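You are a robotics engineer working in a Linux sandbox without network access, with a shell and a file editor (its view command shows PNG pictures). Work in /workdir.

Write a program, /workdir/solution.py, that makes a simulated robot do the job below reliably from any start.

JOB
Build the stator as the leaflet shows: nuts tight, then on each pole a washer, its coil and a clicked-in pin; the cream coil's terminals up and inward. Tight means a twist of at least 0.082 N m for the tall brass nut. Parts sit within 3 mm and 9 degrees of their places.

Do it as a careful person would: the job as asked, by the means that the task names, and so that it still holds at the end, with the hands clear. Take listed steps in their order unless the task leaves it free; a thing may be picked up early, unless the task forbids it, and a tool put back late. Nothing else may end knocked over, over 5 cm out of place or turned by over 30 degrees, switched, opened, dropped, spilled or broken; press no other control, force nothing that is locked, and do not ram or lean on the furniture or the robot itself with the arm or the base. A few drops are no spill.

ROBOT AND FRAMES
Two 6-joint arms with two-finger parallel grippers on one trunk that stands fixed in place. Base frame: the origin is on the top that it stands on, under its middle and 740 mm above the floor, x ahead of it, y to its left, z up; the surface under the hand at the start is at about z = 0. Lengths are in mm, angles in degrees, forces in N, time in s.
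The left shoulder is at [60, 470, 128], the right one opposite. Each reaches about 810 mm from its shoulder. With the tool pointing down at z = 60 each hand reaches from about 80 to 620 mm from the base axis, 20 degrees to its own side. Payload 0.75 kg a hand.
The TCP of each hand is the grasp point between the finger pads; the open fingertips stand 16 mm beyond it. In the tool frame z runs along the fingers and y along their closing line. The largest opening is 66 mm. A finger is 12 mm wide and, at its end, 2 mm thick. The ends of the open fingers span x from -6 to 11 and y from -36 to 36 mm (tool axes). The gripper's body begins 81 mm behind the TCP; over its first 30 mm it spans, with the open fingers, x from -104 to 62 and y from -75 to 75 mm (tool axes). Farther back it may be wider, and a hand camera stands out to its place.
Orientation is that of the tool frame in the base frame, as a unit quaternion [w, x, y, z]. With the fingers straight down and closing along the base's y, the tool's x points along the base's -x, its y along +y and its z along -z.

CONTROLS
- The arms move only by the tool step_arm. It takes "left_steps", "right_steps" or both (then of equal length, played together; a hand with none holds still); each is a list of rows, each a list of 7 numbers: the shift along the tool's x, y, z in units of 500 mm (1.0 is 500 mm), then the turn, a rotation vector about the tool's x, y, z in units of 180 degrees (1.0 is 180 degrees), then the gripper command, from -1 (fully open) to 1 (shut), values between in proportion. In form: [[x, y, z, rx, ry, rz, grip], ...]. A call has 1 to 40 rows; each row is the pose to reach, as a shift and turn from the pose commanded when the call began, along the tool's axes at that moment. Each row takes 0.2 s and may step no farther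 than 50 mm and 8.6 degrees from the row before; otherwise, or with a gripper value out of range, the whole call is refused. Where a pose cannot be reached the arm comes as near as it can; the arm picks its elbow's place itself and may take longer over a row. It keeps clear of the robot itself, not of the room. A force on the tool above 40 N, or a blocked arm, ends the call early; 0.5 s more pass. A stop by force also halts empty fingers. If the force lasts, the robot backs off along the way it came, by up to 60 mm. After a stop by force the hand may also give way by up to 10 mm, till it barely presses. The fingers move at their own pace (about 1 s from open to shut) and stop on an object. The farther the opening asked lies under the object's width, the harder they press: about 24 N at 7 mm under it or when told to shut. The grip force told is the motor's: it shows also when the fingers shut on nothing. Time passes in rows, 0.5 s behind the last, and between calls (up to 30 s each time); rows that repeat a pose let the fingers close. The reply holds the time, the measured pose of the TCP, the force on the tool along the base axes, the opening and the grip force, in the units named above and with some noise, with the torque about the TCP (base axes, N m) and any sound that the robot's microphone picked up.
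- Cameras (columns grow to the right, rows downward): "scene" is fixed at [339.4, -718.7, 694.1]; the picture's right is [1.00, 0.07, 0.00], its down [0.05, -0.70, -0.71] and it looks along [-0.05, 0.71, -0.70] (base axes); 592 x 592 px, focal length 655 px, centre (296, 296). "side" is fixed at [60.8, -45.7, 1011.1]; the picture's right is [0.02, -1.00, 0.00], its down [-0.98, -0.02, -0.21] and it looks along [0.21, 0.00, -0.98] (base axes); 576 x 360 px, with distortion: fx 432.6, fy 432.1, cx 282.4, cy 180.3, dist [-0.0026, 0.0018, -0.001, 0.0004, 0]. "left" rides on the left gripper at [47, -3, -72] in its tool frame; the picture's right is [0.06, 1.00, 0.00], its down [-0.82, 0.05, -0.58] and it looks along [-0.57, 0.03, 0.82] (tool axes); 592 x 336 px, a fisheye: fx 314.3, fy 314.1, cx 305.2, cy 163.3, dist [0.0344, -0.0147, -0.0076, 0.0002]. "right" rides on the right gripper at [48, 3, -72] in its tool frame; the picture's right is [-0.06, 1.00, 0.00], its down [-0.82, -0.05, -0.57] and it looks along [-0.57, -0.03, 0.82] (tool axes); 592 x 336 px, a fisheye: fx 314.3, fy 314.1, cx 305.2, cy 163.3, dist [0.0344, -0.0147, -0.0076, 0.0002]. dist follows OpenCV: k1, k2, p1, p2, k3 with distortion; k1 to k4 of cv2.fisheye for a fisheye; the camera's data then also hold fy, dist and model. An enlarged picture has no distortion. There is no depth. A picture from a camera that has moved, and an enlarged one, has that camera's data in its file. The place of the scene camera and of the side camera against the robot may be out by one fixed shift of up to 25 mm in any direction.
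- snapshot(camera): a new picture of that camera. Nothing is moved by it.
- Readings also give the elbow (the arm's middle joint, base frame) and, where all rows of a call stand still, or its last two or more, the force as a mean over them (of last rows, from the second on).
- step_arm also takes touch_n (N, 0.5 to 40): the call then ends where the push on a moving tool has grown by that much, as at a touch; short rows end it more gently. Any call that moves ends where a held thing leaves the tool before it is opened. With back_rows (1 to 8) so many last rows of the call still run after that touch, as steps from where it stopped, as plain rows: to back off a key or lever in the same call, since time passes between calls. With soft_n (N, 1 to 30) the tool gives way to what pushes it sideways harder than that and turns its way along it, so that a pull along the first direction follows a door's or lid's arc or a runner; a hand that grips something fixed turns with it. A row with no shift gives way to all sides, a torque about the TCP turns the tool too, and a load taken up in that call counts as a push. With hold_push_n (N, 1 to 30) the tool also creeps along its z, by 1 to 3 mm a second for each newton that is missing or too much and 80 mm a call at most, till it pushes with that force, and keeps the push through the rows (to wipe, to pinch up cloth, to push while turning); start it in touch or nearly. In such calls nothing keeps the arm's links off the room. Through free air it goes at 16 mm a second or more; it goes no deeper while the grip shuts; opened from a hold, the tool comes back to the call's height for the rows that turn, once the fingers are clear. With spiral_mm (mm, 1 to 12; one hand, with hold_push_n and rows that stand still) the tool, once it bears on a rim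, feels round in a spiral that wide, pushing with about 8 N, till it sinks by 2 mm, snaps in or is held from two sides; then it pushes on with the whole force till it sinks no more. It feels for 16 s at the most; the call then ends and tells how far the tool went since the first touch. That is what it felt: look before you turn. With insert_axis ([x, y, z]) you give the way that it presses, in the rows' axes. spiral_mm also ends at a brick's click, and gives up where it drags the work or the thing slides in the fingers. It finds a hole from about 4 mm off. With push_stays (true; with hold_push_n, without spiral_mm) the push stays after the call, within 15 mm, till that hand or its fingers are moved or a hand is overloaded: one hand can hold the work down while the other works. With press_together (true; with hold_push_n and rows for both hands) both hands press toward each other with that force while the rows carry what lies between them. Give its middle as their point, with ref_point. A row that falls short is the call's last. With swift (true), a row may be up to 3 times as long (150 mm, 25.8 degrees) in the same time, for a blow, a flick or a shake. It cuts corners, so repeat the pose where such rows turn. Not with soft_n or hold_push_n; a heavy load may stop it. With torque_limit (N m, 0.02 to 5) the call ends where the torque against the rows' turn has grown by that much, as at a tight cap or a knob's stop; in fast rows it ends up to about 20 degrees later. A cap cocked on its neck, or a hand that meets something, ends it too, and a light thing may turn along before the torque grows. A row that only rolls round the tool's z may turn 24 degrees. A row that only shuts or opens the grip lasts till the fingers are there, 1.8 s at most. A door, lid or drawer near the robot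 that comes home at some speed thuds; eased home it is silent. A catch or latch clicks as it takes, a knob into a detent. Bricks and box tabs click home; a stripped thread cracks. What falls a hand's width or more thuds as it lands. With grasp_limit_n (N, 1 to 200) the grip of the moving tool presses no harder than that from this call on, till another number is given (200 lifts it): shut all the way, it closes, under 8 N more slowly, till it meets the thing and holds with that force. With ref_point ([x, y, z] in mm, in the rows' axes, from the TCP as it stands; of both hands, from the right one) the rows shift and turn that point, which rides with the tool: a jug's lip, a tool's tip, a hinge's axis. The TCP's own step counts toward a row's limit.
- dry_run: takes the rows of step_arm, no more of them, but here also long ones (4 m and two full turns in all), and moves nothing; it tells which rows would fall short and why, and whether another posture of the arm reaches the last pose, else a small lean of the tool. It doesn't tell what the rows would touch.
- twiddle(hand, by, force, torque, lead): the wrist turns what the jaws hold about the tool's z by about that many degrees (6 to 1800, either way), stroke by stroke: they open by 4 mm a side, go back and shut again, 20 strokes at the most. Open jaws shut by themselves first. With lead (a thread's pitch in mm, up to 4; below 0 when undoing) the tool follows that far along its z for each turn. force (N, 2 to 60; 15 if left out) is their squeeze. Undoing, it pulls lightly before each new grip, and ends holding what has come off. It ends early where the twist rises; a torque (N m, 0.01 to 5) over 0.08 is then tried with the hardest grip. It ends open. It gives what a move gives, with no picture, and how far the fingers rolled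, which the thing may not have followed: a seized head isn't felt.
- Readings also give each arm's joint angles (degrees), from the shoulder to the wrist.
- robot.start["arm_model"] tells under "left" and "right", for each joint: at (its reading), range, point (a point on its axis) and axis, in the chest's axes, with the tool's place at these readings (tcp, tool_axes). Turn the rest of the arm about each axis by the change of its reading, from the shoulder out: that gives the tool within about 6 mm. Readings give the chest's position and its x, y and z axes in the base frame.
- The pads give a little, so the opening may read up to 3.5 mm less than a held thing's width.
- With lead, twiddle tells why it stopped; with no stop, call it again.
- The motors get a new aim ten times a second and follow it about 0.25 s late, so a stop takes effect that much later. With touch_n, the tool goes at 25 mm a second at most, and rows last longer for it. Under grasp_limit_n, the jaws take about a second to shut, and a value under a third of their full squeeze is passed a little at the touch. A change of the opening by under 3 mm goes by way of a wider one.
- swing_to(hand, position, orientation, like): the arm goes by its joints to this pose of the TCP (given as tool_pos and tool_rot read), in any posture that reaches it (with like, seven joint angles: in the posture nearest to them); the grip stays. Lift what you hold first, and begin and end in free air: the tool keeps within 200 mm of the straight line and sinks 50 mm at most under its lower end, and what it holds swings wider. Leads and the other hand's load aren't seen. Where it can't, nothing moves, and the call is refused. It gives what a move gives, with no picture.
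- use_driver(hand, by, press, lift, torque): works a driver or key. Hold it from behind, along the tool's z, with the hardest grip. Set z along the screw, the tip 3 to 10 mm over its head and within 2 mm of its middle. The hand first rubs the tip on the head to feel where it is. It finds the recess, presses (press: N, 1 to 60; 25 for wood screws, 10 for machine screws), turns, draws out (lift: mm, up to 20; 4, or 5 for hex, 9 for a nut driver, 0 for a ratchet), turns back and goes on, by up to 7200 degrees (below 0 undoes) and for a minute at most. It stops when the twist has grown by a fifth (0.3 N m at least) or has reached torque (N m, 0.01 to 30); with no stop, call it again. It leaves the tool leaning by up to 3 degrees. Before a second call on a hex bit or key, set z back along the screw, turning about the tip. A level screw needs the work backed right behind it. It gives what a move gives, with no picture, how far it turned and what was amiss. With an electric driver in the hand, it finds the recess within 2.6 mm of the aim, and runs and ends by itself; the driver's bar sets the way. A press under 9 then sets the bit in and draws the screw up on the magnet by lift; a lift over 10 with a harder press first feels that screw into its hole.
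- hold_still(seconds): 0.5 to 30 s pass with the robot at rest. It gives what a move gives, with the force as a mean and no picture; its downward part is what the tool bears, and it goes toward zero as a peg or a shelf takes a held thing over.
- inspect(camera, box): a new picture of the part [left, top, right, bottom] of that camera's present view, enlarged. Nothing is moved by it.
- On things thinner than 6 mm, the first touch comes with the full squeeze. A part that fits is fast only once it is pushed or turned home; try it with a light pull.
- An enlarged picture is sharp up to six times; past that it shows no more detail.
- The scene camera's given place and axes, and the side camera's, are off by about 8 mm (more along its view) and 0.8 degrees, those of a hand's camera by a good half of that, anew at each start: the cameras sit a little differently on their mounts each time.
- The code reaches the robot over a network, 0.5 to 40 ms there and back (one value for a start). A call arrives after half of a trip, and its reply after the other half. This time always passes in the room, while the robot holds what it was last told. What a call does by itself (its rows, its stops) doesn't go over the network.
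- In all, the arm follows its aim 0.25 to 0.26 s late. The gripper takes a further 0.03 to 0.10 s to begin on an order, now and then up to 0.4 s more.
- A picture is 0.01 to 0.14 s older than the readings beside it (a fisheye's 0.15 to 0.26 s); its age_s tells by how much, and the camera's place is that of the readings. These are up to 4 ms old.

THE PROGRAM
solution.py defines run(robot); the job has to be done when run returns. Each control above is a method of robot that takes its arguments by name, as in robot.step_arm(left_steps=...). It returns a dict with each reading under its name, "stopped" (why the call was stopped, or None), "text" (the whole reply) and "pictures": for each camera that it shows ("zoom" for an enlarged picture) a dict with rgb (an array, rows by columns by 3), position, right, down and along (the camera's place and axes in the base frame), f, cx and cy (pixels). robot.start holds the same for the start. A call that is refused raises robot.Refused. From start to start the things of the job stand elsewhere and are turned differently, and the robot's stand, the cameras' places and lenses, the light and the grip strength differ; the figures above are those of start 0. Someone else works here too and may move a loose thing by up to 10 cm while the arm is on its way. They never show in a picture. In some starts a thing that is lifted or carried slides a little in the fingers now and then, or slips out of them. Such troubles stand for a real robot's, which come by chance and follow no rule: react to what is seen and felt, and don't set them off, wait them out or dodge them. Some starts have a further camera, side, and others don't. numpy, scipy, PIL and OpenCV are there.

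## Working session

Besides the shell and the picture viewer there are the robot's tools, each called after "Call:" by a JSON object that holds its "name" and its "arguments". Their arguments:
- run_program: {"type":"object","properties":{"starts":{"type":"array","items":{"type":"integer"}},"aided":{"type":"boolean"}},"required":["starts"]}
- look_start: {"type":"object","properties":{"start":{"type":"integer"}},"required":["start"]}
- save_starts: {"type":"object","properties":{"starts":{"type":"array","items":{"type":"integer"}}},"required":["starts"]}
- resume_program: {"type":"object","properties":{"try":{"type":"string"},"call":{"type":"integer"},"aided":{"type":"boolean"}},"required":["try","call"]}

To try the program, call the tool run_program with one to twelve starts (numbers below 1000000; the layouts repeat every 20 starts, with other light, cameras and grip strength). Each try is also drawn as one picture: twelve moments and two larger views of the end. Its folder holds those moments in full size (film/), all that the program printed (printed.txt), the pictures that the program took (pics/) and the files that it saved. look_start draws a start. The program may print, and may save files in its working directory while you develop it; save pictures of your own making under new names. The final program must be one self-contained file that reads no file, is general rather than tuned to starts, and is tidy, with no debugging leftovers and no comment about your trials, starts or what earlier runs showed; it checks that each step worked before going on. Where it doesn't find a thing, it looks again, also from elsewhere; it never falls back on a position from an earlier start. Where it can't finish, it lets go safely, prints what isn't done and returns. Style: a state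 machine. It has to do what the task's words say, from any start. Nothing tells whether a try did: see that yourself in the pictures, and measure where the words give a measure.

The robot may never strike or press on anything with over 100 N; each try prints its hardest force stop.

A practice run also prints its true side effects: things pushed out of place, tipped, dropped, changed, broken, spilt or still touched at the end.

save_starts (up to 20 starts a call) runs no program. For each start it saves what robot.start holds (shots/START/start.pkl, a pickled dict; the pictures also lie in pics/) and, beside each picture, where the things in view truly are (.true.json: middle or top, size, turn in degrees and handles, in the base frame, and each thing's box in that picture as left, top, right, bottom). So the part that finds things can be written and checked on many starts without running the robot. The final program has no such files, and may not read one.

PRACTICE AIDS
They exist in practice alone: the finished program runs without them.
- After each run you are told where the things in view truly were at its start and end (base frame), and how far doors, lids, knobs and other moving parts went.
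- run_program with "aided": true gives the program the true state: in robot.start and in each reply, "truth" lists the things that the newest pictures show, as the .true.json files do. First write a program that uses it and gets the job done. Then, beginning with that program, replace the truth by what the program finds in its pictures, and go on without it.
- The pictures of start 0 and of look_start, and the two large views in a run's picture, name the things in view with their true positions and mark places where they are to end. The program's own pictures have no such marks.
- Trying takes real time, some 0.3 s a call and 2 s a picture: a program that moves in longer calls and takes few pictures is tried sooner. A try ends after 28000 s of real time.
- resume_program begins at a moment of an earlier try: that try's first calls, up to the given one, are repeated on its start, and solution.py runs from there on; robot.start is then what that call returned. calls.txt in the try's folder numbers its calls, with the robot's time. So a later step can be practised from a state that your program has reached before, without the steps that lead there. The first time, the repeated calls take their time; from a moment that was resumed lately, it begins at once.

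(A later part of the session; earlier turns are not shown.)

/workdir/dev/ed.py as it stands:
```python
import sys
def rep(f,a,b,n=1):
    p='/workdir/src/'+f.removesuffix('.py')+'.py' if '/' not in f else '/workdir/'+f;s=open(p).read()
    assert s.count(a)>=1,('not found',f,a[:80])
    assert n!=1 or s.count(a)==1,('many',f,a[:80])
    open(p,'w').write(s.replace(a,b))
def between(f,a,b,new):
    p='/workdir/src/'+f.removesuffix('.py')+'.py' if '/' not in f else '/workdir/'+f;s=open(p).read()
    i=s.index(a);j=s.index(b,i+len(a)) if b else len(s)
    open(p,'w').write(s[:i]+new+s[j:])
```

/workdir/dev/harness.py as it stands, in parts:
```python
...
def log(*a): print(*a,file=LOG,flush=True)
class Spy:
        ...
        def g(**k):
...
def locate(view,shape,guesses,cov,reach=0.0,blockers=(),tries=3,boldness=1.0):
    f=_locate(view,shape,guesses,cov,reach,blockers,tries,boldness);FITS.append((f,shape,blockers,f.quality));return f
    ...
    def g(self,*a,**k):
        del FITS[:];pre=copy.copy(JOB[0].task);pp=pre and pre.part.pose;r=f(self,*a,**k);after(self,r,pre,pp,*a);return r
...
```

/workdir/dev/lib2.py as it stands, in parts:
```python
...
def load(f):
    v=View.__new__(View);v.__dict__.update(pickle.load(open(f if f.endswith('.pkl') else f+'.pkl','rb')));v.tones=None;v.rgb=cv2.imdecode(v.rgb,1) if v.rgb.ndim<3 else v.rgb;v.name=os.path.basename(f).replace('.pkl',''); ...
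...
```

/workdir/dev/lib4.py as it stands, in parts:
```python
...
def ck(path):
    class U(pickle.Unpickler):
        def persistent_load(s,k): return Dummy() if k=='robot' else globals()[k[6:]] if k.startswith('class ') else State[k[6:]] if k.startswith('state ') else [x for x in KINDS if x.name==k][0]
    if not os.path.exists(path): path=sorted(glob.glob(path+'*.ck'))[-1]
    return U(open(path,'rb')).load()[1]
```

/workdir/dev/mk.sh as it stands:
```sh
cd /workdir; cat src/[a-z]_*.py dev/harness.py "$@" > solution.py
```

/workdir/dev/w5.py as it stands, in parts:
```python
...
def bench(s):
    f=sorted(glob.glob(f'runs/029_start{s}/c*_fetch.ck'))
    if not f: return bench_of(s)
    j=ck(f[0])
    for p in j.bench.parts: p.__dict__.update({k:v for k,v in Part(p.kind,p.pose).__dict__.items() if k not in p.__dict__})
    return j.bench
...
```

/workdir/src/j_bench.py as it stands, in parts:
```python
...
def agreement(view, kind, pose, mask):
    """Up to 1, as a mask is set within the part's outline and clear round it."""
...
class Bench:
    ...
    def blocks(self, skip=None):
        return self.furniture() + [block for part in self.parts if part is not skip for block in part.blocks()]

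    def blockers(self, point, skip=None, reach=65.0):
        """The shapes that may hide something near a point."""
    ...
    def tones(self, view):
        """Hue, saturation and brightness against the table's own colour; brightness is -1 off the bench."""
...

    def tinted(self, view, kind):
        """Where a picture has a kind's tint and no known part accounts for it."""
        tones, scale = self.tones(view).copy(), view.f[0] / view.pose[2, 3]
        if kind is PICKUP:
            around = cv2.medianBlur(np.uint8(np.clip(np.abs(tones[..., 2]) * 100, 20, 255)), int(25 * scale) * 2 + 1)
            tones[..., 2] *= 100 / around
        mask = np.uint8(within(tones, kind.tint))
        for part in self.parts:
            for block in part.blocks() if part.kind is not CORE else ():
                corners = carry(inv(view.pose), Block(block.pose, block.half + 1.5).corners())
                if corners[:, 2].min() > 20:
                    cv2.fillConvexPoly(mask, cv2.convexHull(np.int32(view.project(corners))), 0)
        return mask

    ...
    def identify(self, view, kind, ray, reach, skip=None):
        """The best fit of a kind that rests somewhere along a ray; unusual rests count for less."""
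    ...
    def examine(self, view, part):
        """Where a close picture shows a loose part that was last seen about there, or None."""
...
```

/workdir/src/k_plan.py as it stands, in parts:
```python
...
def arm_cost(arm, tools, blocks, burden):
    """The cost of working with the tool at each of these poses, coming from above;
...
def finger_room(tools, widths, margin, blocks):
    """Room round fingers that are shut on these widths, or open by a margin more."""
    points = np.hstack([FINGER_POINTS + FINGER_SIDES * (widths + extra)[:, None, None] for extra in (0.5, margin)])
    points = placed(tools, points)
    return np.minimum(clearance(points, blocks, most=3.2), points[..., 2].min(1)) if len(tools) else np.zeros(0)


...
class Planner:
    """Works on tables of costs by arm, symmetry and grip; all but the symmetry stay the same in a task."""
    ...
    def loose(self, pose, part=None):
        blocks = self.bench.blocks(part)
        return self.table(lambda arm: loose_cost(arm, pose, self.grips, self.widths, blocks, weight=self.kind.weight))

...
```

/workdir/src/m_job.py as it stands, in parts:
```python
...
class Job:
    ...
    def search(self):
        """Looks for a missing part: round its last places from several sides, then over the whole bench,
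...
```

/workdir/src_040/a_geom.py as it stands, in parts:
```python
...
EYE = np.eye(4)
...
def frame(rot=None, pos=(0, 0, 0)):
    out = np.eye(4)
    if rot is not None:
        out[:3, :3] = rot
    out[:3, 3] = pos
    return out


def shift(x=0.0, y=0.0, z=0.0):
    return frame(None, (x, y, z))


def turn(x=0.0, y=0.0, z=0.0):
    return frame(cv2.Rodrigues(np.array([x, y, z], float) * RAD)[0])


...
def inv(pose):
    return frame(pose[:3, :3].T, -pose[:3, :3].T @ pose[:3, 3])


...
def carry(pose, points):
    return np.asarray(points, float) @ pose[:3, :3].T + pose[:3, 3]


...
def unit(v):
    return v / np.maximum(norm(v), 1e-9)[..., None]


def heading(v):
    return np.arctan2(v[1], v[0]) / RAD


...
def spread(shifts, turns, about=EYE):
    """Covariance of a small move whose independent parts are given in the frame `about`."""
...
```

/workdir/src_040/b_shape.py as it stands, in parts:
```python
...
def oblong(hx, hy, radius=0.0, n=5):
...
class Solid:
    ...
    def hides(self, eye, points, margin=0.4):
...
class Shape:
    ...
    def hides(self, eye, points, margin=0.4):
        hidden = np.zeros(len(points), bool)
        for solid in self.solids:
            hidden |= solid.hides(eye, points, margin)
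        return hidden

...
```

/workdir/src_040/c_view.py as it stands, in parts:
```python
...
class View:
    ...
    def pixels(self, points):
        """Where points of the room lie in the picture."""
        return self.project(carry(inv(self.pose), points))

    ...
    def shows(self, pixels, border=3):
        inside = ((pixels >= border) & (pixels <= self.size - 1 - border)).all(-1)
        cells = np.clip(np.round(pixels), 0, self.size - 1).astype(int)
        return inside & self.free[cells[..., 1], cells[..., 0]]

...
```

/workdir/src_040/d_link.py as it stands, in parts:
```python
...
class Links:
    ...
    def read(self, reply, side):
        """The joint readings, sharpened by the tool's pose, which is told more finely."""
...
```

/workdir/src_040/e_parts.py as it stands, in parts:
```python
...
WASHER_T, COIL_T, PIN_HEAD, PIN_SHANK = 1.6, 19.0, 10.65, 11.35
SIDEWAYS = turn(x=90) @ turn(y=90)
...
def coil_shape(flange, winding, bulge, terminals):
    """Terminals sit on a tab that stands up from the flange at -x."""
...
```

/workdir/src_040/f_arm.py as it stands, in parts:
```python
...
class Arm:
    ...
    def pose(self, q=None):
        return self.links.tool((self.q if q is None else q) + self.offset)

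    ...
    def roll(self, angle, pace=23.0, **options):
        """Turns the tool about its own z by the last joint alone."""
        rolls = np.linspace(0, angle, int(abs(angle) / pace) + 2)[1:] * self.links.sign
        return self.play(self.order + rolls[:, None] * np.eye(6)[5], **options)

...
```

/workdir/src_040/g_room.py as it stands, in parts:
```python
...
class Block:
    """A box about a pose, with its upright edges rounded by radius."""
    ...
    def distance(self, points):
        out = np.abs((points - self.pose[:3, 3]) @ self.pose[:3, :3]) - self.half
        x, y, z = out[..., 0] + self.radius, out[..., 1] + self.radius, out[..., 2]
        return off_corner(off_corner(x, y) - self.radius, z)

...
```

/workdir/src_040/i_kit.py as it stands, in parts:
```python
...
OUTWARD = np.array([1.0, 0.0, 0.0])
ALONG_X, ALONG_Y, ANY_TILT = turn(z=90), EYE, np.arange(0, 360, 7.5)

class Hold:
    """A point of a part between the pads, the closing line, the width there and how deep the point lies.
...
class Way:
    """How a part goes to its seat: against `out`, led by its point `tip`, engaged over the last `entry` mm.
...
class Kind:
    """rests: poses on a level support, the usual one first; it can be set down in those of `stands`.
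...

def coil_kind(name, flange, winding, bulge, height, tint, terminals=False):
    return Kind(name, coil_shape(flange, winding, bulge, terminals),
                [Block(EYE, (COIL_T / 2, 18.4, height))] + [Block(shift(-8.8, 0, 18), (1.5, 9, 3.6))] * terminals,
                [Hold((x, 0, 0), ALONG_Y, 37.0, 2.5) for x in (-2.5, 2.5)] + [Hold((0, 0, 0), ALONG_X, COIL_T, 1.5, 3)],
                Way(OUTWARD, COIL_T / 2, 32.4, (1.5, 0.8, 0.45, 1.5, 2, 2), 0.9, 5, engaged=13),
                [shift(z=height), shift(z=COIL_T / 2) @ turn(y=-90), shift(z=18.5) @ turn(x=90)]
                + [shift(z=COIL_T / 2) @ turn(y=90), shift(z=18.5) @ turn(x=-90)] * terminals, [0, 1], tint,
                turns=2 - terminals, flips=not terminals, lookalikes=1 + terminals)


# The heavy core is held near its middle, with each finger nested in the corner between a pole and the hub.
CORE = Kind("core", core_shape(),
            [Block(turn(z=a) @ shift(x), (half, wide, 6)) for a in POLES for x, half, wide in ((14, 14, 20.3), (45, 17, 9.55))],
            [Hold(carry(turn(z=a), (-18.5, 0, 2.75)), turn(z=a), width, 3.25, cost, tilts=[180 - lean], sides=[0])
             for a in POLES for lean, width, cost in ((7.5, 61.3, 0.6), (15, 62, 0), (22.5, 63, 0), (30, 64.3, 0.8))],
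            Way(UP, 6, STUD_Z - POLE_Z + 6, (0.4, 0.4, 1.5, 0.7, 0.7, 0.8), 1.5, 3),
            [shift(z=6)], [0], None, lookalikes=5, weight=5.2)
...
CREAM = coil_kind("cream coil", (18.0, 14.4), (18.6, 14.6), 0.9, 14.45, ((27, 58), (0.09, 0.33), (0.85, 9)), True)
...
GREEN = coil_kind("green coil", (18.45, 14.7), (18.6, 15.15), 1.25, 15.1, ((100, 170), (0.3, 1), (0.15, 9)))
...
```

```bash
cd /workdir; cat dev/mont.py | head -20; R=runs/042_start; ls ${R}36/v09[4-6]*.jpg | tr '\n' ' '; python dev/mont.py /tmp/m1.png 4 400 ${R}23/v0635.jpg ${R}23/v0641.jpg ${R}26/v0683.jpg ${R}26/v0686.jpg ${R}32/v0658.jpg ${R}32/v0660.jpg ${R}26/v0714.jpg ${R}36/v0953.jpg; tail -12 ${R}36/log.txt | cut -c1-120
```

```text
import sys,cv2,numpy as np,os
def mont(files,out,cols=3,size=None,labels=True):
    ims=[]
    for f in files:
        im=cv2.imread(f) if isinstance(f,str) else f
        if im is None: continue
        if size: im=cv2.resize(im,(size,int(im.shape[0]*size/im.shape[1])),interpolation=cv2.INTER_AREA)
        if labels and isinstance(f,str): cv2.putText(im,os.path.basename(f)[:-4],(4,18),0,0.6,(0,255,255),2)
        ims.append(im)
    h=max(i.shape[0] for i in ims);w=max(i.shape[1] for i in ims)
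    M=np.zeros((h*((len(ims)+cols-1)//cols),w*min(cols,len(ims)),3),np.uint8)
    for k,i in enumerate(ims): M[k//cols*h:k//cols*h+i.shape[0],k%cols*w:k%cols*w+i.shape[1]]=i
    cv2.imwrite(out,M)
if __name__=='__main__':
    mont(sys.argv[4:],sys.argv[1],int(sys.argv[2]),int(sys.argv[3]) or None)
runs/042_start36/v0951.jpg runs/042_start36/v0953.jpg runs/042_start36/v0955.jpg runs/042_start36/v0957.jpg runs/042_start36/v0959.jpg    discover green coil [953] (343,-226,15|1.0) 
#953 t1531 cpu156 PLAN 
#953 t1531 cpu160 SEARCH 
   discover green coil [955] (342,-226,15|1.0) 
#955 t1536 cpu160 PLAN 
#955 t1536 cpu165 SEARCH 
   discover green coil [957] (342,-226,15|1.0) 
#957 t1543 cpu165 PLAN 
#957 t1543 cpu169 SEARCH 
   discover green coil [959] (342,-226,15|1.0) 
#959 t1549 cpu169 PLAN 
END #960 t1558 rss291 no grip reaches the green coil
```

View /tmp/m1.png

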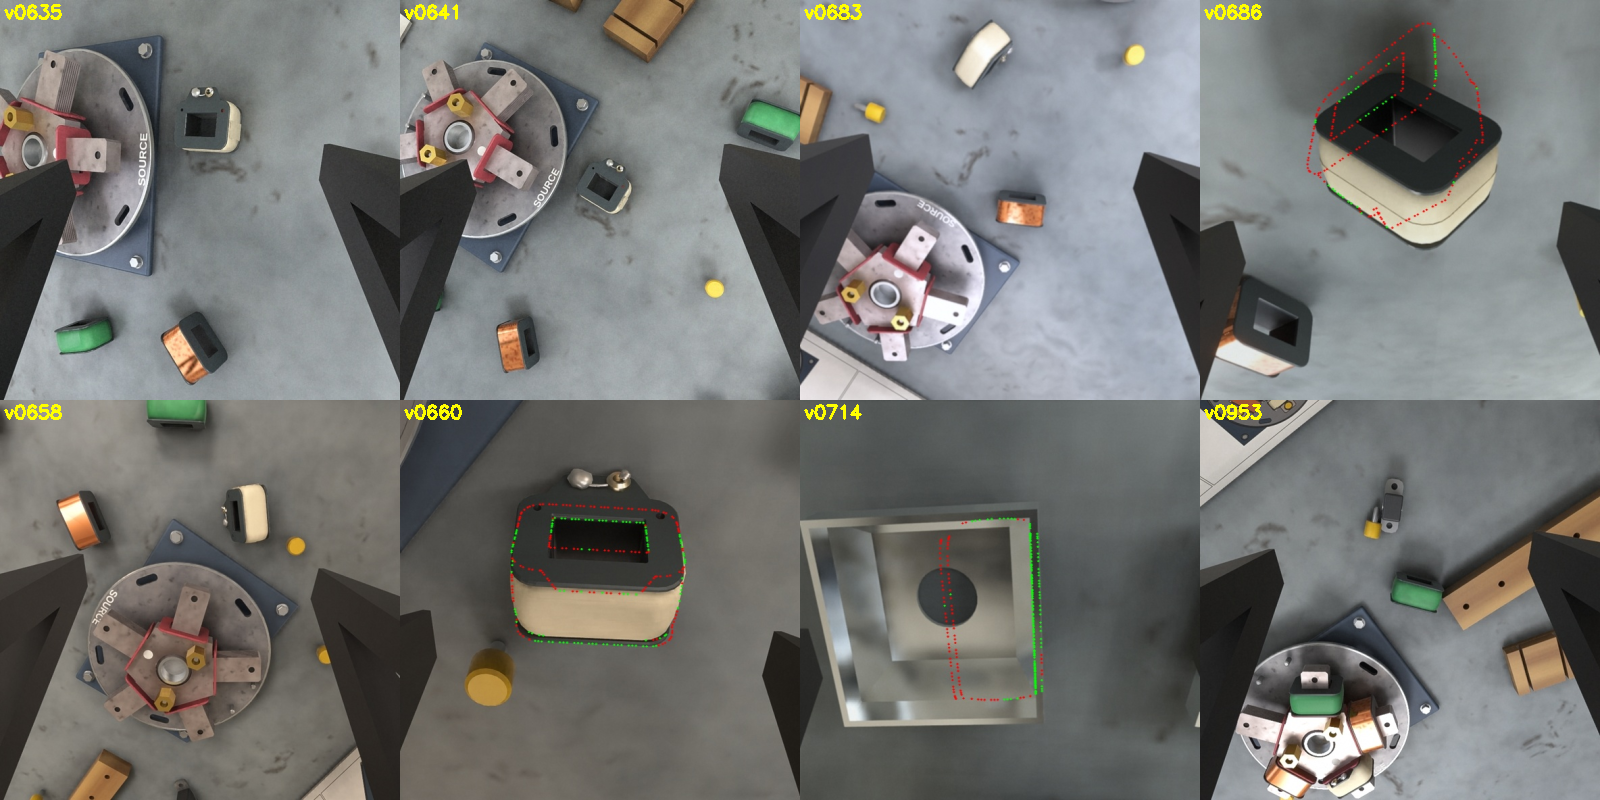

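```bash
cd /workdir; R=runs/042_start; python dev/mont.py /tmp/m1.png 4 400 ${R}26/v0712.jpg ${R}26/v0853.jpg ${R}32/v0695.jpg ${R}32/v0697.jpg; ls ${R}26/film | head -20; cat dev/lib4.py; cat dev/w12.py
```

```text
00_0s.png
01_46s.png
02_96s.png
03_169s.png
04_244s.png
05_380s.png
06_525s.png
07_802s.png
08_938s.png
09_1101s.png
10_1370s.png
11_1595s.png
exec(open('/workdir/dev/lib3.py').read())
class Pose: pass
class Dummy:
    class Refused(Exception): pass
def ck(path):
    class U(pickle.Unpickler):
        def persistent_load(s,k): return Dummy() if k=='robot' else globals()[k[6:]] if k.startswith('class ') else State[k[6:]] if k.startswith('state ') else [x for x in KINDS if x.name==k][0]
    if not os.path.exists(path): path=sorted(glob.glob(path+'*.ck'))[-1]
    return U(open(path,'rb')).load()[1]
exec(open('/workdir/dev/lib4.py').read())
np.set_printoptions(precision=2,suppress=True,linewidth=200)
ATT=[frame(r) for r in Rotation.random(350,0).as_matrix()]
def tumbled(B,view,kind,ray,reach):
    eye=view.pose[:3,3];best=Fit(EYE)
    for h in (10,30):
        point=eye+ray*(h-eye[2])/ray[2]
        G=[shift(*point)@a@shift(*-kind.middle) for a in ATT]
        f=locate(view,kind.shape,G,spread(4,10),reach,B.blockers(point),tries=8)
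        print('   ',h,'%.2f'%f.quality,f.count,f.pose[:3,3],f.pose[:3,0],f.pose[:3,1])
        best=f if f.quality>best.quality else best
    return best
for d,c,vs in (('036_start23',398,(401,403,407)),('037_start27',438,(441,))):
    j=ck(f'runs/{d}/c{c:04d}_search.ck');B=j.bench;K=WASHER
    for no in vs:
        v=load(f'runs/{d}/v{no:04d}.pkl');m=B.tinted(v,K)
        for w,ray in blobs(v,K,m):
            t=time.time();px=v.pixels(v.pose[:3,3]+ray);near=v.around(px,v.f[0]/(v.pose[2,3]-CORE_Z)*(1.6*K.size+12))
            f0=B.identify(near,K,ray,.45*K.size+2);f=tumbled(B,near,K,ray,4)
            print(d,no,'rest q%.2f'%f0.quality,f0.pose[:3,3],'tumbled q%.2f a%.2f'%(f.quality,agreement(v,K,f.pose,m)),'%.1fs'%(time.time()-t))
```

View /tmp/m1.png

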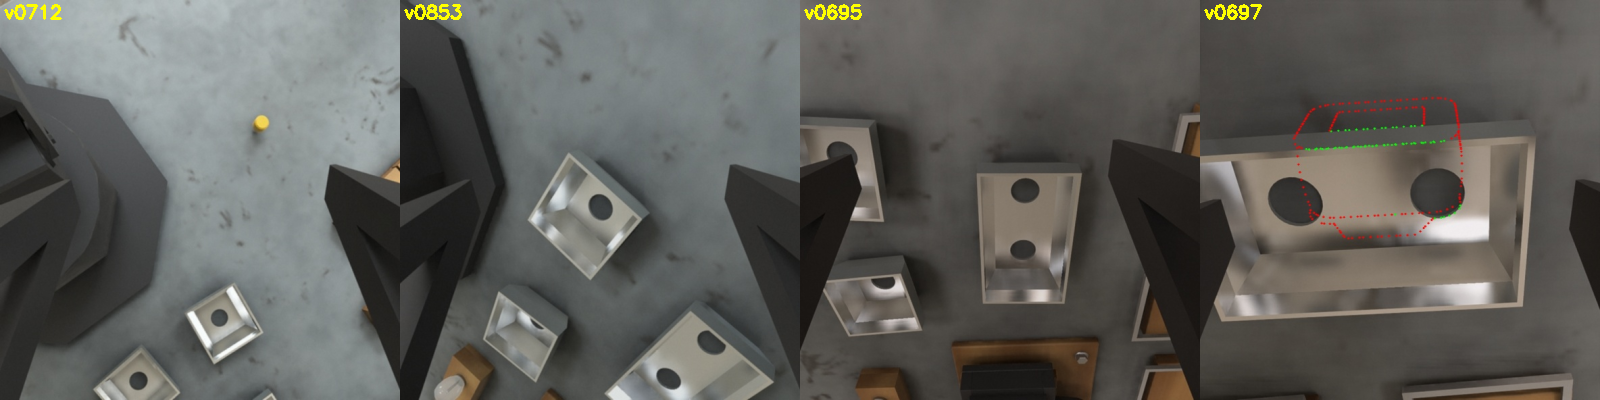

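```bash
cd /workdir; cat dev/lib3.py | head -30; cat > dev/w13.py <<'EOF'
exec(open('/workdir/dev/lib4.py').read())
np.set_printoptions(precision=2,suppress=True,linewidth=200)
for path,kind in (('runs/042_start23/c0643_plan.ck',CREAM),('runs/042_start36/c0959_plan.ck',GREEN)):
    j=ck(path);B=j.bench
    p=[p for p in B.parts if p.kind is kind and not p.seat][0]
    print(p.pose,[(r.pose[:2,3],heading(r.pose[:,0]),r.half,r.distance(p.pose[:3,3])) for r in B.racks])
    P=Planner(B,kind);t=P.loose(p.pose,p)
    print('taking',np.sort(t.ravel())[:6],np.isfinite(t).sum())
    tools=p.pose@P.grips
    for arm in B.arms:
        c=arm_cost(arm,tools,B.blocks(p),0);r=finger_room(tools,P.widths,4,B.blocks(p))
        for w in set(P.widths): 
            m=np.isfinite(c)&(P.widths==w);print(arm.side,w,m.sum(),r[m].max(initial=-99))
EOF
python dev/w13.py; python - <<'EOF'
import glob,re,collections,numpy as np
Q=collections.defaultdict(list)
for d in glob.glob('/workdir/runs/039_*')+glob.glob('/workdir/runs/04[12]_*')+glob.glob('/workdir/runs/032_*'):
    k=None
    for l in open(d+'/log.txt'):
        if m:=re.search(r'FETCH (\w+)',l): k=m[1]
        if (m:=re.match(r'   examine v\d+ q([\d.]+) n(\d+)',l)) and 'None' not in l: Q[k].append((float(m[1]),int(m[2])))
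for k,v in Q.items(): v=np.array(v);print(k,len(v),np.sort(v[:,0])[:12],np.median(v[:,0]),np.sort(v[:,1])[:4])
EOF
```

```text
exec(open('/workdir/dev/lib2.py').read())
class R: pass
def arms_of(s):
    r=R();r.start=pickle.load(open(f'shots/{s%20}/start.pkl','rb'));return [Arm(r,x) for x in ('right','left')]
import json
def things(s):
    P=[]
    for f in glob.glob(f'shots/{s%20}/pics/*.true.json'):
        for t in json.load(open(f))['things']:
            if not any(p['name']==t['name'] and norm(np.subtract(p['centre'],t['centre']))<5 for p in P):P.append(t)
    return P
def hsv(v):
    im=cv2.GaussianBlur(v.rgb,(0,0),1).astype(np.float32);g=np.median(im[v.free],0)
    return cv2.cvtColor(im/g,cv2.COLOR_RGB2HSV)
def ortho(V,z=0,res=1.0):
    xs=np.arange(720,-40,-res);ys=np.arange(560,-600,-res);P=np.stack(np.broadcast_arrays(xs[:,None],ys[None],z),-1).astype(float)
    best=np.zeros(P.shape[:2]);im=np.zeros(P.shape,np.uint8)
    for v in V:
        c=carry(inv(v.pose),P);px=v.project(c);sc=v.shows(px)*unit(v.pose[:3,3]-P)[...,2];m=sc>best;best[m]=sc[m]
        im[m]=cv2.remap(v.rgb,px.astype(np.float32),None,cv2.INTER_LINEAR)[m]
    return im[:,:,::-1].copy()
COUNT={k:sum(len(st) for st in leaflet_steps() if st[0].kind is k) for k in KINDS}
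def survey(s,run='023',verbose=True):
    V=[load(f) for f in sorted(glob.glob(f'runs/{run}_start{s}/s??.pkl'))]
    B=Bench(arms_of(s));B.fixture=V[0].F;t0=time.time();B.find_leaflet(V);B.find_racks(V)
    o=[]
    for k in KINDS:
        f=B.discover(k,V,COUNT[k])
        o.append('%s %s'%(k.name[:3],','.join('%.0f%s'%(100*p.q,'*'*int(abs(p.pose[2,2])<.9 or k is PIN and p.pose[2,2]<0)) for p in f))+('' if len(f)==COUNT[k] else ' MISSING'))
    print(s,'%.0fs'%(time.time()-t0),' '.join(o),flush=True)
[[ -0.04   0.02   1.   240.46]
 [  0.02   1.    -0.01 -78.44]
 [ -1.     0.02  -0.04   9.08]
 [  0.     0.     0.     1.  ]] [(array([ 363.  , -267.28]), np.float64(-90.0), array([77. , 18. ,  6.5]), np.float64(153.08910509537944)), (array([ 280.76, -256.96]), np.float64(-8.130101203918457), array([25.75, 79.77,  6.5 ]), np.float64(99.39096018279567))]
taking [0.47 0.48 0.48 0.48 0.51 0.51] 68
right 19.0 0 -99.0
right 37.0 40 3.2
left 19.0 0 -99.0
left 37.0 31 3.2
[[  -0.65   -0.76    0.04  342.31]
 [   0.76   -0.65   -0.05 -225.91]
 [   0.06   -0.      1.     15.2 ]
 [   0.      0.      0.      1.  ]] [(array([ 313.24, -314.35]), np.float64(-88.87670135498047), array([77.22, 19.45,  6.5 ]), np.float64(15.714046382053084)), (array([ 218.06, -327.1 ]), np.float64(-14.03624439239502), array([25.5 , 79.82,  6.5 ]), np.float64(85.59187986681995))]
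taking [inf inf inf inf inf inf] 0
right 19.0 36 -0.40737357931056906
right 37.0 176 0.07815305334102796
left 19.0 0 -99.0
left 37.0 0 -99.0
core 79 [0.85 0.85 0.86 0.86 0.86 0.86 0.87 0.88 0.88 0.88 0.88 0.89] 0.92 [640. 681. 699. 700.]
nut 93 [0.89 0.9  0.91 0.91 0.91 0.91 0.91 0.91 0.92 0.92 0.92 0.92] 0.96 [252. 252. 252. 252.]
washer 239 [0.85 0.85 0.87 0.87 0.88 0.89 0.89 0.89 0.89 0.89 0.89 0.9 ] 0.94 [130. 132. 132. 133.]
cream 67 [0.53 0.58 0.61 0.65 0.66 0.67 0.67 0.67 0.69 0.7  0.7  0.7 ] 0.77 [274. 289. 298. 304.]
copper 98 [0.73 0.74 0.79 0.82 0.85 0.86 0.87 0.88 0.88 0.89 0.89 0.89] 0.935 [238. 276. 312. 338.]
green 109 [0.68 0.78 0.8  0.8  0.81 0.81 0.82 0.82 0.83 0.83 0.84 0.85] 0.9 [261. 287. 304. 315.]
pin 216 [0.59 0.62 0.67 0.68 0.69 0.76 0.79 0.79 0.8  0.8  0.8  0.82] 0.89 [151. 152. 209. 211.]
pickup 37 [0.72 0.75 0.82 0.84 0.85 0.85 0.86 0.86 0.86 0.87 0.87 0.89] 0.9 [296. 373. 373. 374.]
```

```bash
cd /workdir; cp -r src src_041; cat > /tmp/e2.py <<'EOF'
import sys
sys.path.insert(0,'/workdir/dev')
from ed import *
rep('i_kit',"ALONG_X, ALONG_Y, ANY_TILT = turn(z=90), EYE, np.arange(0, 360, 7.5)","ALONG_X, ALONG_Y, ALONG_Z, ANY_TILT = turn(z=90), EYE, turn(x=90), np.arange(0, 360, 7.5)")
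between('i_kit',"def coil_kind(","# The heavy core",'''def coil_kind(name, flange, winding, bulge, height, tint, terminals=False):
    blocks = [Block(EYE, (COIL_T / 2, 18.4, height))]
    rests = [shift(z=height), shift(z=COIL_T / 2) @ turn(y=-90), shift(z=18.5) @ turn(x=90)]
    if terminals:
        blocks.append(Block(shift(-8.8, 0, 18), (1.5, 9, 3.6)))
        rests += [shift(z=COIL_T / 2) @ turn(y=90), shift(z=18.5) @ turn(x=-90), shift(z=16.9) @ turn(y=158)]
    holds = [Hold((x, 0, 0), ALONG_Y, 37.0, 2.5) for x in (-2.5, 2.5)]
    holds += [Hold((0, 0, 0), ALONG_X, COIL_T, 1.5, 3), Hold((2.5, 0, 0), ALONG_Z, 2 * height, 2.5, 3)]
    return Kind(name, coil_shape(flange, winding, bulge, terminals), blocks, holds,
                Way(OUTWARD, COIL_T / 2, 32.4, (1.5, 0.8, 0.45, 1.5, 2, 2), 0.9, 5, engaged=13),
                rests, range(5 if terminals else 2), tint,
                turns=2 - terminals, flips=not terminals, lookalikes=1 + terminals)


''')
rep('j_bench',"def tinted(self, view, kind):","def tinted(self, view, kind, skip=None):")
rep('j_bench',"if part.kind is not CORE else ():","if part.kind is not CORE and part is not skip else ():")
EOF
python /tmp/e2.py; sh dev/mk.sh; cat > dev/w14.py <<'EOF'
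exec(open('/workdir/dev/lib4.py').read())
import re,collections
np.set_printoptions(precision=2,suppress=True,linewidth=200)
Q=collections.defaultdict(list)
for d in sorted(glob.glob('/workdir/runs/04[12]_*'))[int(sys.argv[1])::2]:
    for l in open(d+'/log.txt'):
        if m:=re.match(r'#(\d+) .* FETCH (\w+)',l): n=int(m[1])
        if (m:=re.match(r'   examine v(\d+) q([\d.]+) n(\d+)',l)) and 'None' not in l:
            j=ck(f'{d}/c{n:04d}_fetch.ck');p=j.task.part
            if p.kind is CORE: continue
            v=load(f'{d}/v{int(m[1]):04d}.pkl');pose=j.bench.examine(v,p)
            if pose is None: print('none',d,m[1]);continue
            a=agreement(v,p.kind,pose,j.bench.tinted(v,p.kind,p));Q[p.kind.name].append(a)
            if a*float(m[2])<0.62: print(d[-11:],m[1],p.kind.name,m[2],'%.2f'%a)
for k,v in Q.items(): print(k,len(v),np.sort(v)[:10])
EOF
grep -n "import\|exec" dev/lib2.py dev/lib.py | head; (python dev/w14.py 0 > /tmp/o0 2>&1 & python dev/w14.py 1 > /tmp/o1 2>&1; wait); cat /tmp/o0 /tmp/o1 | cut -c1-150
```

```text
dev/lib2.py:1:import os;os.environ['OMP_NUM_THREADS']=os.environ['OPENBLAS_NUM_THREADS']='1'
dev/lib2.py:2:import enum,itertools,copy,pickle,glob,os,sys,time
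dev/lib2.py:3:for f in sorted(glob.glob('/workdir/src/[a-z]_*.py')): exec(open(f).read())
dev/lib2.py:5:from mont import mont
dev/lib.py:1:import itertools,copy,pickle,glob,os,sys,time
dev/lib.py:2:for f in ('a_geom','b_shape','c_view','d_link','e_parts','f_arm','g_room','h_sight'): exec(open(f'/workdir/src/{f}.py').read())
dev/lib.py:3:exec(open('/workdir/dev/models0.py').read())
dev/lib.py:5:from mont import mont
042_start20 637 cream coil 0.83 0.38
042_start27 827 green coil 0.80 0.47
042_start35 777 green coil 0.84 0.52
nut 22 [1. 1. 1. 1. 1. 1. 1. 1. 1. 1.]
washer 55 [1. 1. 1. 1. 1. 1. 1. 1. 1. 1.]
cream coil 16 [0.38 1.   1.   1.   1.   1.   1.   1.   1.   1.  ]
copper coil 21 [0.95 1.   1.   1.   1.   1.   1.   1.   1.   1.  ]
green coil 24 [0.47 0.52 1.   1.   1.   1.   1.   1.   1.   1.  ]
pin 36 [1. 1. 1. 1. 1. 1. 1. 1. 1. 1.]
pickup 6 [1. 1. 1. 1. 1. 1.]
041_start59 872 green coil 0.83 0.30
042_start22 685 cream coil 0.53 0.96
042_start22 687 cream coil 0.69 0.32
042_start26 716 cream coil 0.61 1.00
042_start26 724 cream coil 0.67 0.73
042_start26 733 cream coil 0.67 0.32
042_start26 735 cream coil 0.58 0.34
042_start34 876 green coil 0.81 0.55
nut 22 [1. 1. 1. 1. 1. 1. 1. 1. 1. 1.]
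washer 58 [0.83 1.   1.   1.   1.   1.   1.   1.   1.   1.  ]
cream coil 22 [0.32 0.32 0.34 0.73 0.96 1.   1.   1.   1.   1.  ]
copper coil 27 [0.89 0.94 0.98 1.   1.   1.   1.   1.   1.   1.  ]
green coil 32 [0.3  0.55 0.9  1.   1.   1.   1.   1.   1.   1.  ]
pin 37 [1. 1. 1. 1. 1. 1. 1. 1. 1. 1.]
pickup 6 [1. 1. 1. 1. 1. 1.]
```

```bash
cd /workdir; cat > dev/w15.py <<'EOF'
exec(open('/workdir/dev/lib4.py').read())
import re,collections
np.set_printoptions(precision=2,suppress=True,linewidth=200)
ATT=[frame(r) for r in Rotation.random(350,0).as_matrix()]
def tumbled(B,view,part):
    kind=part.kind;middle=carry(part.pose,kind.middle)
    G=[shift(*middle)@a@shift(*-kind.middle) for a in ATT]
    return locate(view,kind.shape,G,spread(4,10),12,B.blockers(middle,part),tries=8)
rim=oblong(18.2,14.6,5.75,6);rim=np.linspace(rim,np.roll(rim,1,0),3,endpoint=False).reshape(-1,2)
DARK=np.vstack([carry(SIDEWAYS,np.c_[rim*s,np.full(len(rim),z*k)]) for s,z in ((0.97,8.8),(0.8,9.5)) for k in (1,-1)])
def dark(B,v,kind,pose):
    pts=DARK[~kind.shape.hides(carry(inv(pose),v.pose[:3,3]),DARK,0.7)];px=v.pixels(carry(pose,pts));px=np.round(px[v.shows(px)]).astype(int)
    V=np.abs(B.tones(v)[px[:,1],px[:,0],2]);g=v.rgb.max(2)/np.median(v.rgb.max(2));return len(V),np.percentile(g[px[:,1],px[:,0]],[50,75,90])
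d0='/workdir/runs/042_start'
C=[(26,686),(26,690),(32,660),(32,664),(22,685),(22,687),(20,637),(27,827),(26,714),(26,716),(26,724),(26,733),(26,735),(26,855),(32,697),(32,714),(32,726),(32,847)]
for s,no in C[int(sys.argv[1])::2]:
    d=d0+str(s);n=max(int(os.path.basename(f)[1:5]) for f in glob.glob(d+'/c*_fetch.ck') if int(os.path.basename(f)[1:5])<no)
    j=ck(f'{d}/c{n:04d}_fetch.ck');p=j.task.part;B=j.bench;v=load(f'{d}/v{no:04d}.pkl');t=time.time()
    f0=B.identify(v,p.kind,unit(p.pose[:3,3]-v.pose[:3,3]),14,p);t1=time.time();f=tumbled(B,v,p)
    print(s,no,'rest %.2f'%f0.quality,f0.pose[2],dark(B,v,p.kind,f0.pose),'tumb %.2f'%f.quality,f.pose[2],dark(B,v,p.kind,f.pose),'%.1f %.1f'%(t1-t,time.time()-t1))
EOF
(python dev/w15.py 0 > /tmp/o0 2>&1 & python dev/w15.py 1 > /tmp/o1 2>&1; wait); cat /tmp/o0 /tmp/o1 | sed 's/array//g' | cut -c1-190
```

```text
26 686 rest 0.23 [-0.04 -0.02  1.   14.36] (182, ([0.45, 0.87, 1.05])) tumb 0.67 [-0.01 -0.66 -0.75 19.07] (201, ([0.27, 0.4 , 0.95])) 1.4 1.2
32 660 rest 0.59 [-0.34  0.   -0.94 17.2 ] (197, ([0.5 , 0.57, 0.7 ])) tumb 0.75 [-0.34  0.   -0.94 16.28] (197, ([0.5 , 0.57, 0.7 ])) 1.5 1.5
22 685 rest 0.53 [-1.    0.    0.01  8.51] (206, ([0.71, 0.74, 0.94])) tumb 0.60 [-1.    0.03 -0.02  8.54] (203, ([0.71, 0.74, 1.49])) 1.4 1.9
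20 637 rest 0.64 [-1.    0.01  0.03  8.85] (194, ([0.65, 0.72, 0.75])) tumb 0.85 [-1.    0.    0.04  8.91] (195, ([0.66, 0.72, 0.76])) 1.7 1.7
26 714 rest 0.56 [-0.01  0.    1.   14.43] (182, ([0.89, 1.03, 1.1 ])) tumb 0.55 [-0.02  0.54  0.84 15.1 ] (165, ([1.01, 1.11, 1.17])) 1.3 1.2
26 724 rest 0.52 [ 0.    1.    0.   18.47] (171, ([0.86, 1.  , 1.4 ])) tumb 0.72 [ 0.   -0.99 -0.16 16.72] (181, ([0.97, 1.1 , 1.46])) 1.1 1.2
26 735 rest 0.45 [-0.01 -0.    1.   14.07] (174, ([1.35, 1.44, 1.48])) tumb 0.43 [-0.95  0.11 -0.3  12.88] (211, ([0.98, 1.22, 1.42])) 1.4 1.3
32 697 rest 0.37 [ 0.36  0.01 -0.93 16.13] (175, ([1.03, 1.6 , 2.28])) tumb 0.58 [ 0.36 -0.19  0.91 16.89] (180, ([1.03, 1.48, 2.11])) 1.3 1.2
32 726 rest 0.32 [ 0.37 -0.   -0.93 17.07] (177, ([0.84, 1.16, 1.29])) tumb 0.64 [-0.47  0.84 -0.27 13.  ] (180, ([1.15, 1.68, 1.82])) 1.2 1.1
26 690 rest 0.19 [-0.36  0.01 -0.93 16.18] (134, ([0.77, 1.07, 1.21])) tumb 0.69 [-0.   -0.67 -0.74 19.56] (187, ([0.33, 0.43, 0.56])) 1.4 1.2
32 664 rest 0.59 [-0.34 -0.   -0.94 17.37] (199, ([0.51, 0.58, 0.72])) tumb 0.73 [-0.34  0.   -0.94 17.49] (197, ([0.51, 0.59, 0.72])) 1.5 1.5
22 687 rest 0.54 [-1.    0.02 -0.    7.98] (166, ([0.74, 0.78, 0.81])) tumb 0.76 [-0.99 -0.06  0.16  8.34] (191, ([0.74, 0.79, 0.82])) 1.2 1.7
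27 827 rest 0.70 [ 1.    0.   -0.03  6.97] (116, ([0.65, 0.69, 0.76])) tumb 0.78 [-1.    0.    0.    6.65] (113, ([0.64, 0.68, 0.75])) 0.8 1.5
26 716 rest 0.52 [ 0.03  1.    0.01 18.56] (180, ([0.97, 1.16, 1.23])) tumb 0.61 [-0.03 -1.   -0.03 17.02] (178, ([0.8 , 1.13, 1.21])) 1.5 1.3
26 733 rest 0.65 [ 0.03 -0.    1.   14.53] (180, ([0.81, 0.96, 1.16])) tumb 0.68 [ 0.17  0.16  0.97 19.1 ] (166, ([0.82, 1.39, 1.52])) 1.3 1.1
26 855 rest 0.44 [ 0.4   0.01 -0.92 16.58] (140, ([1.47, 1.75, 1.89])) tumb 0.71 [-0.43  0.09 -0.9   9.66] (179, ([1.56, 1.71, 1.81])) 1.3 1.2
32 714 rest 0.31 [-0.36  0.01 -0.93 16.5 ] (165, ([1.65, 1.79, 2.13])) tumb 0.67 [-0.52  0.09 -0.85 15.57] (187, ([1.72, 1.78, 2.23])) 1.3 1.3
32 847 rest 0.34 [ 0.4  -0.   -0.92 16.63] (150, ([1.59, 1.78, 1.81])) tumb 0.70 [-0.46  0.04 -0.89  0.75] (195, ([1.29, 1.8 , 1.85])) 1.2 1.1
```

```bash
cd /workdir; cat > dev/w16.py <<'EOF'
exec(open('/workdir/dev/w15.py').read().split("d0=")[0])
out=[]
for d in sorted(glob.glob('/workdir/runs/04[12]_*')+glob.glob('/workdir/runs/039_*'))[int(sys.argv[1])::2]:
    for l in open(d+'/log.txt'):
        if m:=re.match(r'#(\d+) .* FETCH (\w+)',l): n=int(m[1]);k=m[2]
        if (m:=re.match(r'   examine v(\d+) q([\d.]+) n(\d+)',l)) and 'None' not in l and k in('cream','green','copper'):
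            try: j=ck(f'{d}/c{n:04d}_fetch.ck')
            except Exception as e: continue
            p=j.task.part
            v=load(f'{d}/v{int(m[1]):04d}.pkl');pose=j.bench.examine(v,p)
            if pose is None: continue
            out.append((dark(j.bench,v,p.kind,pose)[1][0],dark(j.bench,v,p.kind,pose)[1][1],k[:3],d[-11:],m[1],m[2]))
for o in sorted(out)[::-1][:14]: print('%.2f %.2f'%o[:2],*o[2:])
print(len(out),np.median([o[0] for o in out]))
EOF
(python dev/w16.py 0 > /tmp/o0 2>&1 & python dev/w16.py 1 > /tmp/o1 2>&1; wait); paste /tmp/o0 /tmp/o1 | cut -c1-150
```

```text
0.67 0.72 cre 042_start20 637 0.83	1.02 1.14 cre 042_start26 724 0.67
0.65 0.68 gre 042_start27 827 0.80	0.91 1.02 gre 042_start34 861 0.81
0.64 0.67 gre 039_start36 805 0.86	0.87 1.10 cre 042_start26 714 0.65
0.64 0.67 gre 041_start47 704 0.91	0.85 1.01 cre 042_start26 733 0.67
0.62 0.64 cop 041_start47 650 0.95	0.82 1.20 cre 042_start26 716 0.61
0.62 0.64 gre 042_start35 777 0.84	0.76 0.86 cop 042_start22 808 0.94
0.61 0.64 gre 039_start40 816 0.93	0.75 1.12 cre 042_start26 735 0.58
0.59 0.61 gre 039_start30 756 0.85	0.74 0.80 gre 042_start34 876 0.81
0.57 0.61 gre 042_start35 751 0.94	0.73 0.79 gre 041_start49 765 0.89
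0.56 0.59 cop 042_start27 712 0.94	0.73 0.78 cre 042_start22 687 0.69
0.56 0.58 gre 039_start36 777 0.89	0.73 0.76 cop 042_start34 740 0.93
0.55 0.61 cop 042_start27 756 0.90	0.71 0.74 cre 042_start22 685 0.53
0.55 0.62 cre 041_start47 622 0.88	0.66 0.77 cop 042_start28 672 0.79
0.54 0.57 gre 041_start50 782 0.83	0.64 0.70 gre 042_start22 885 0.90
94 0.4295496323529412	115 0.45918367346938777
```

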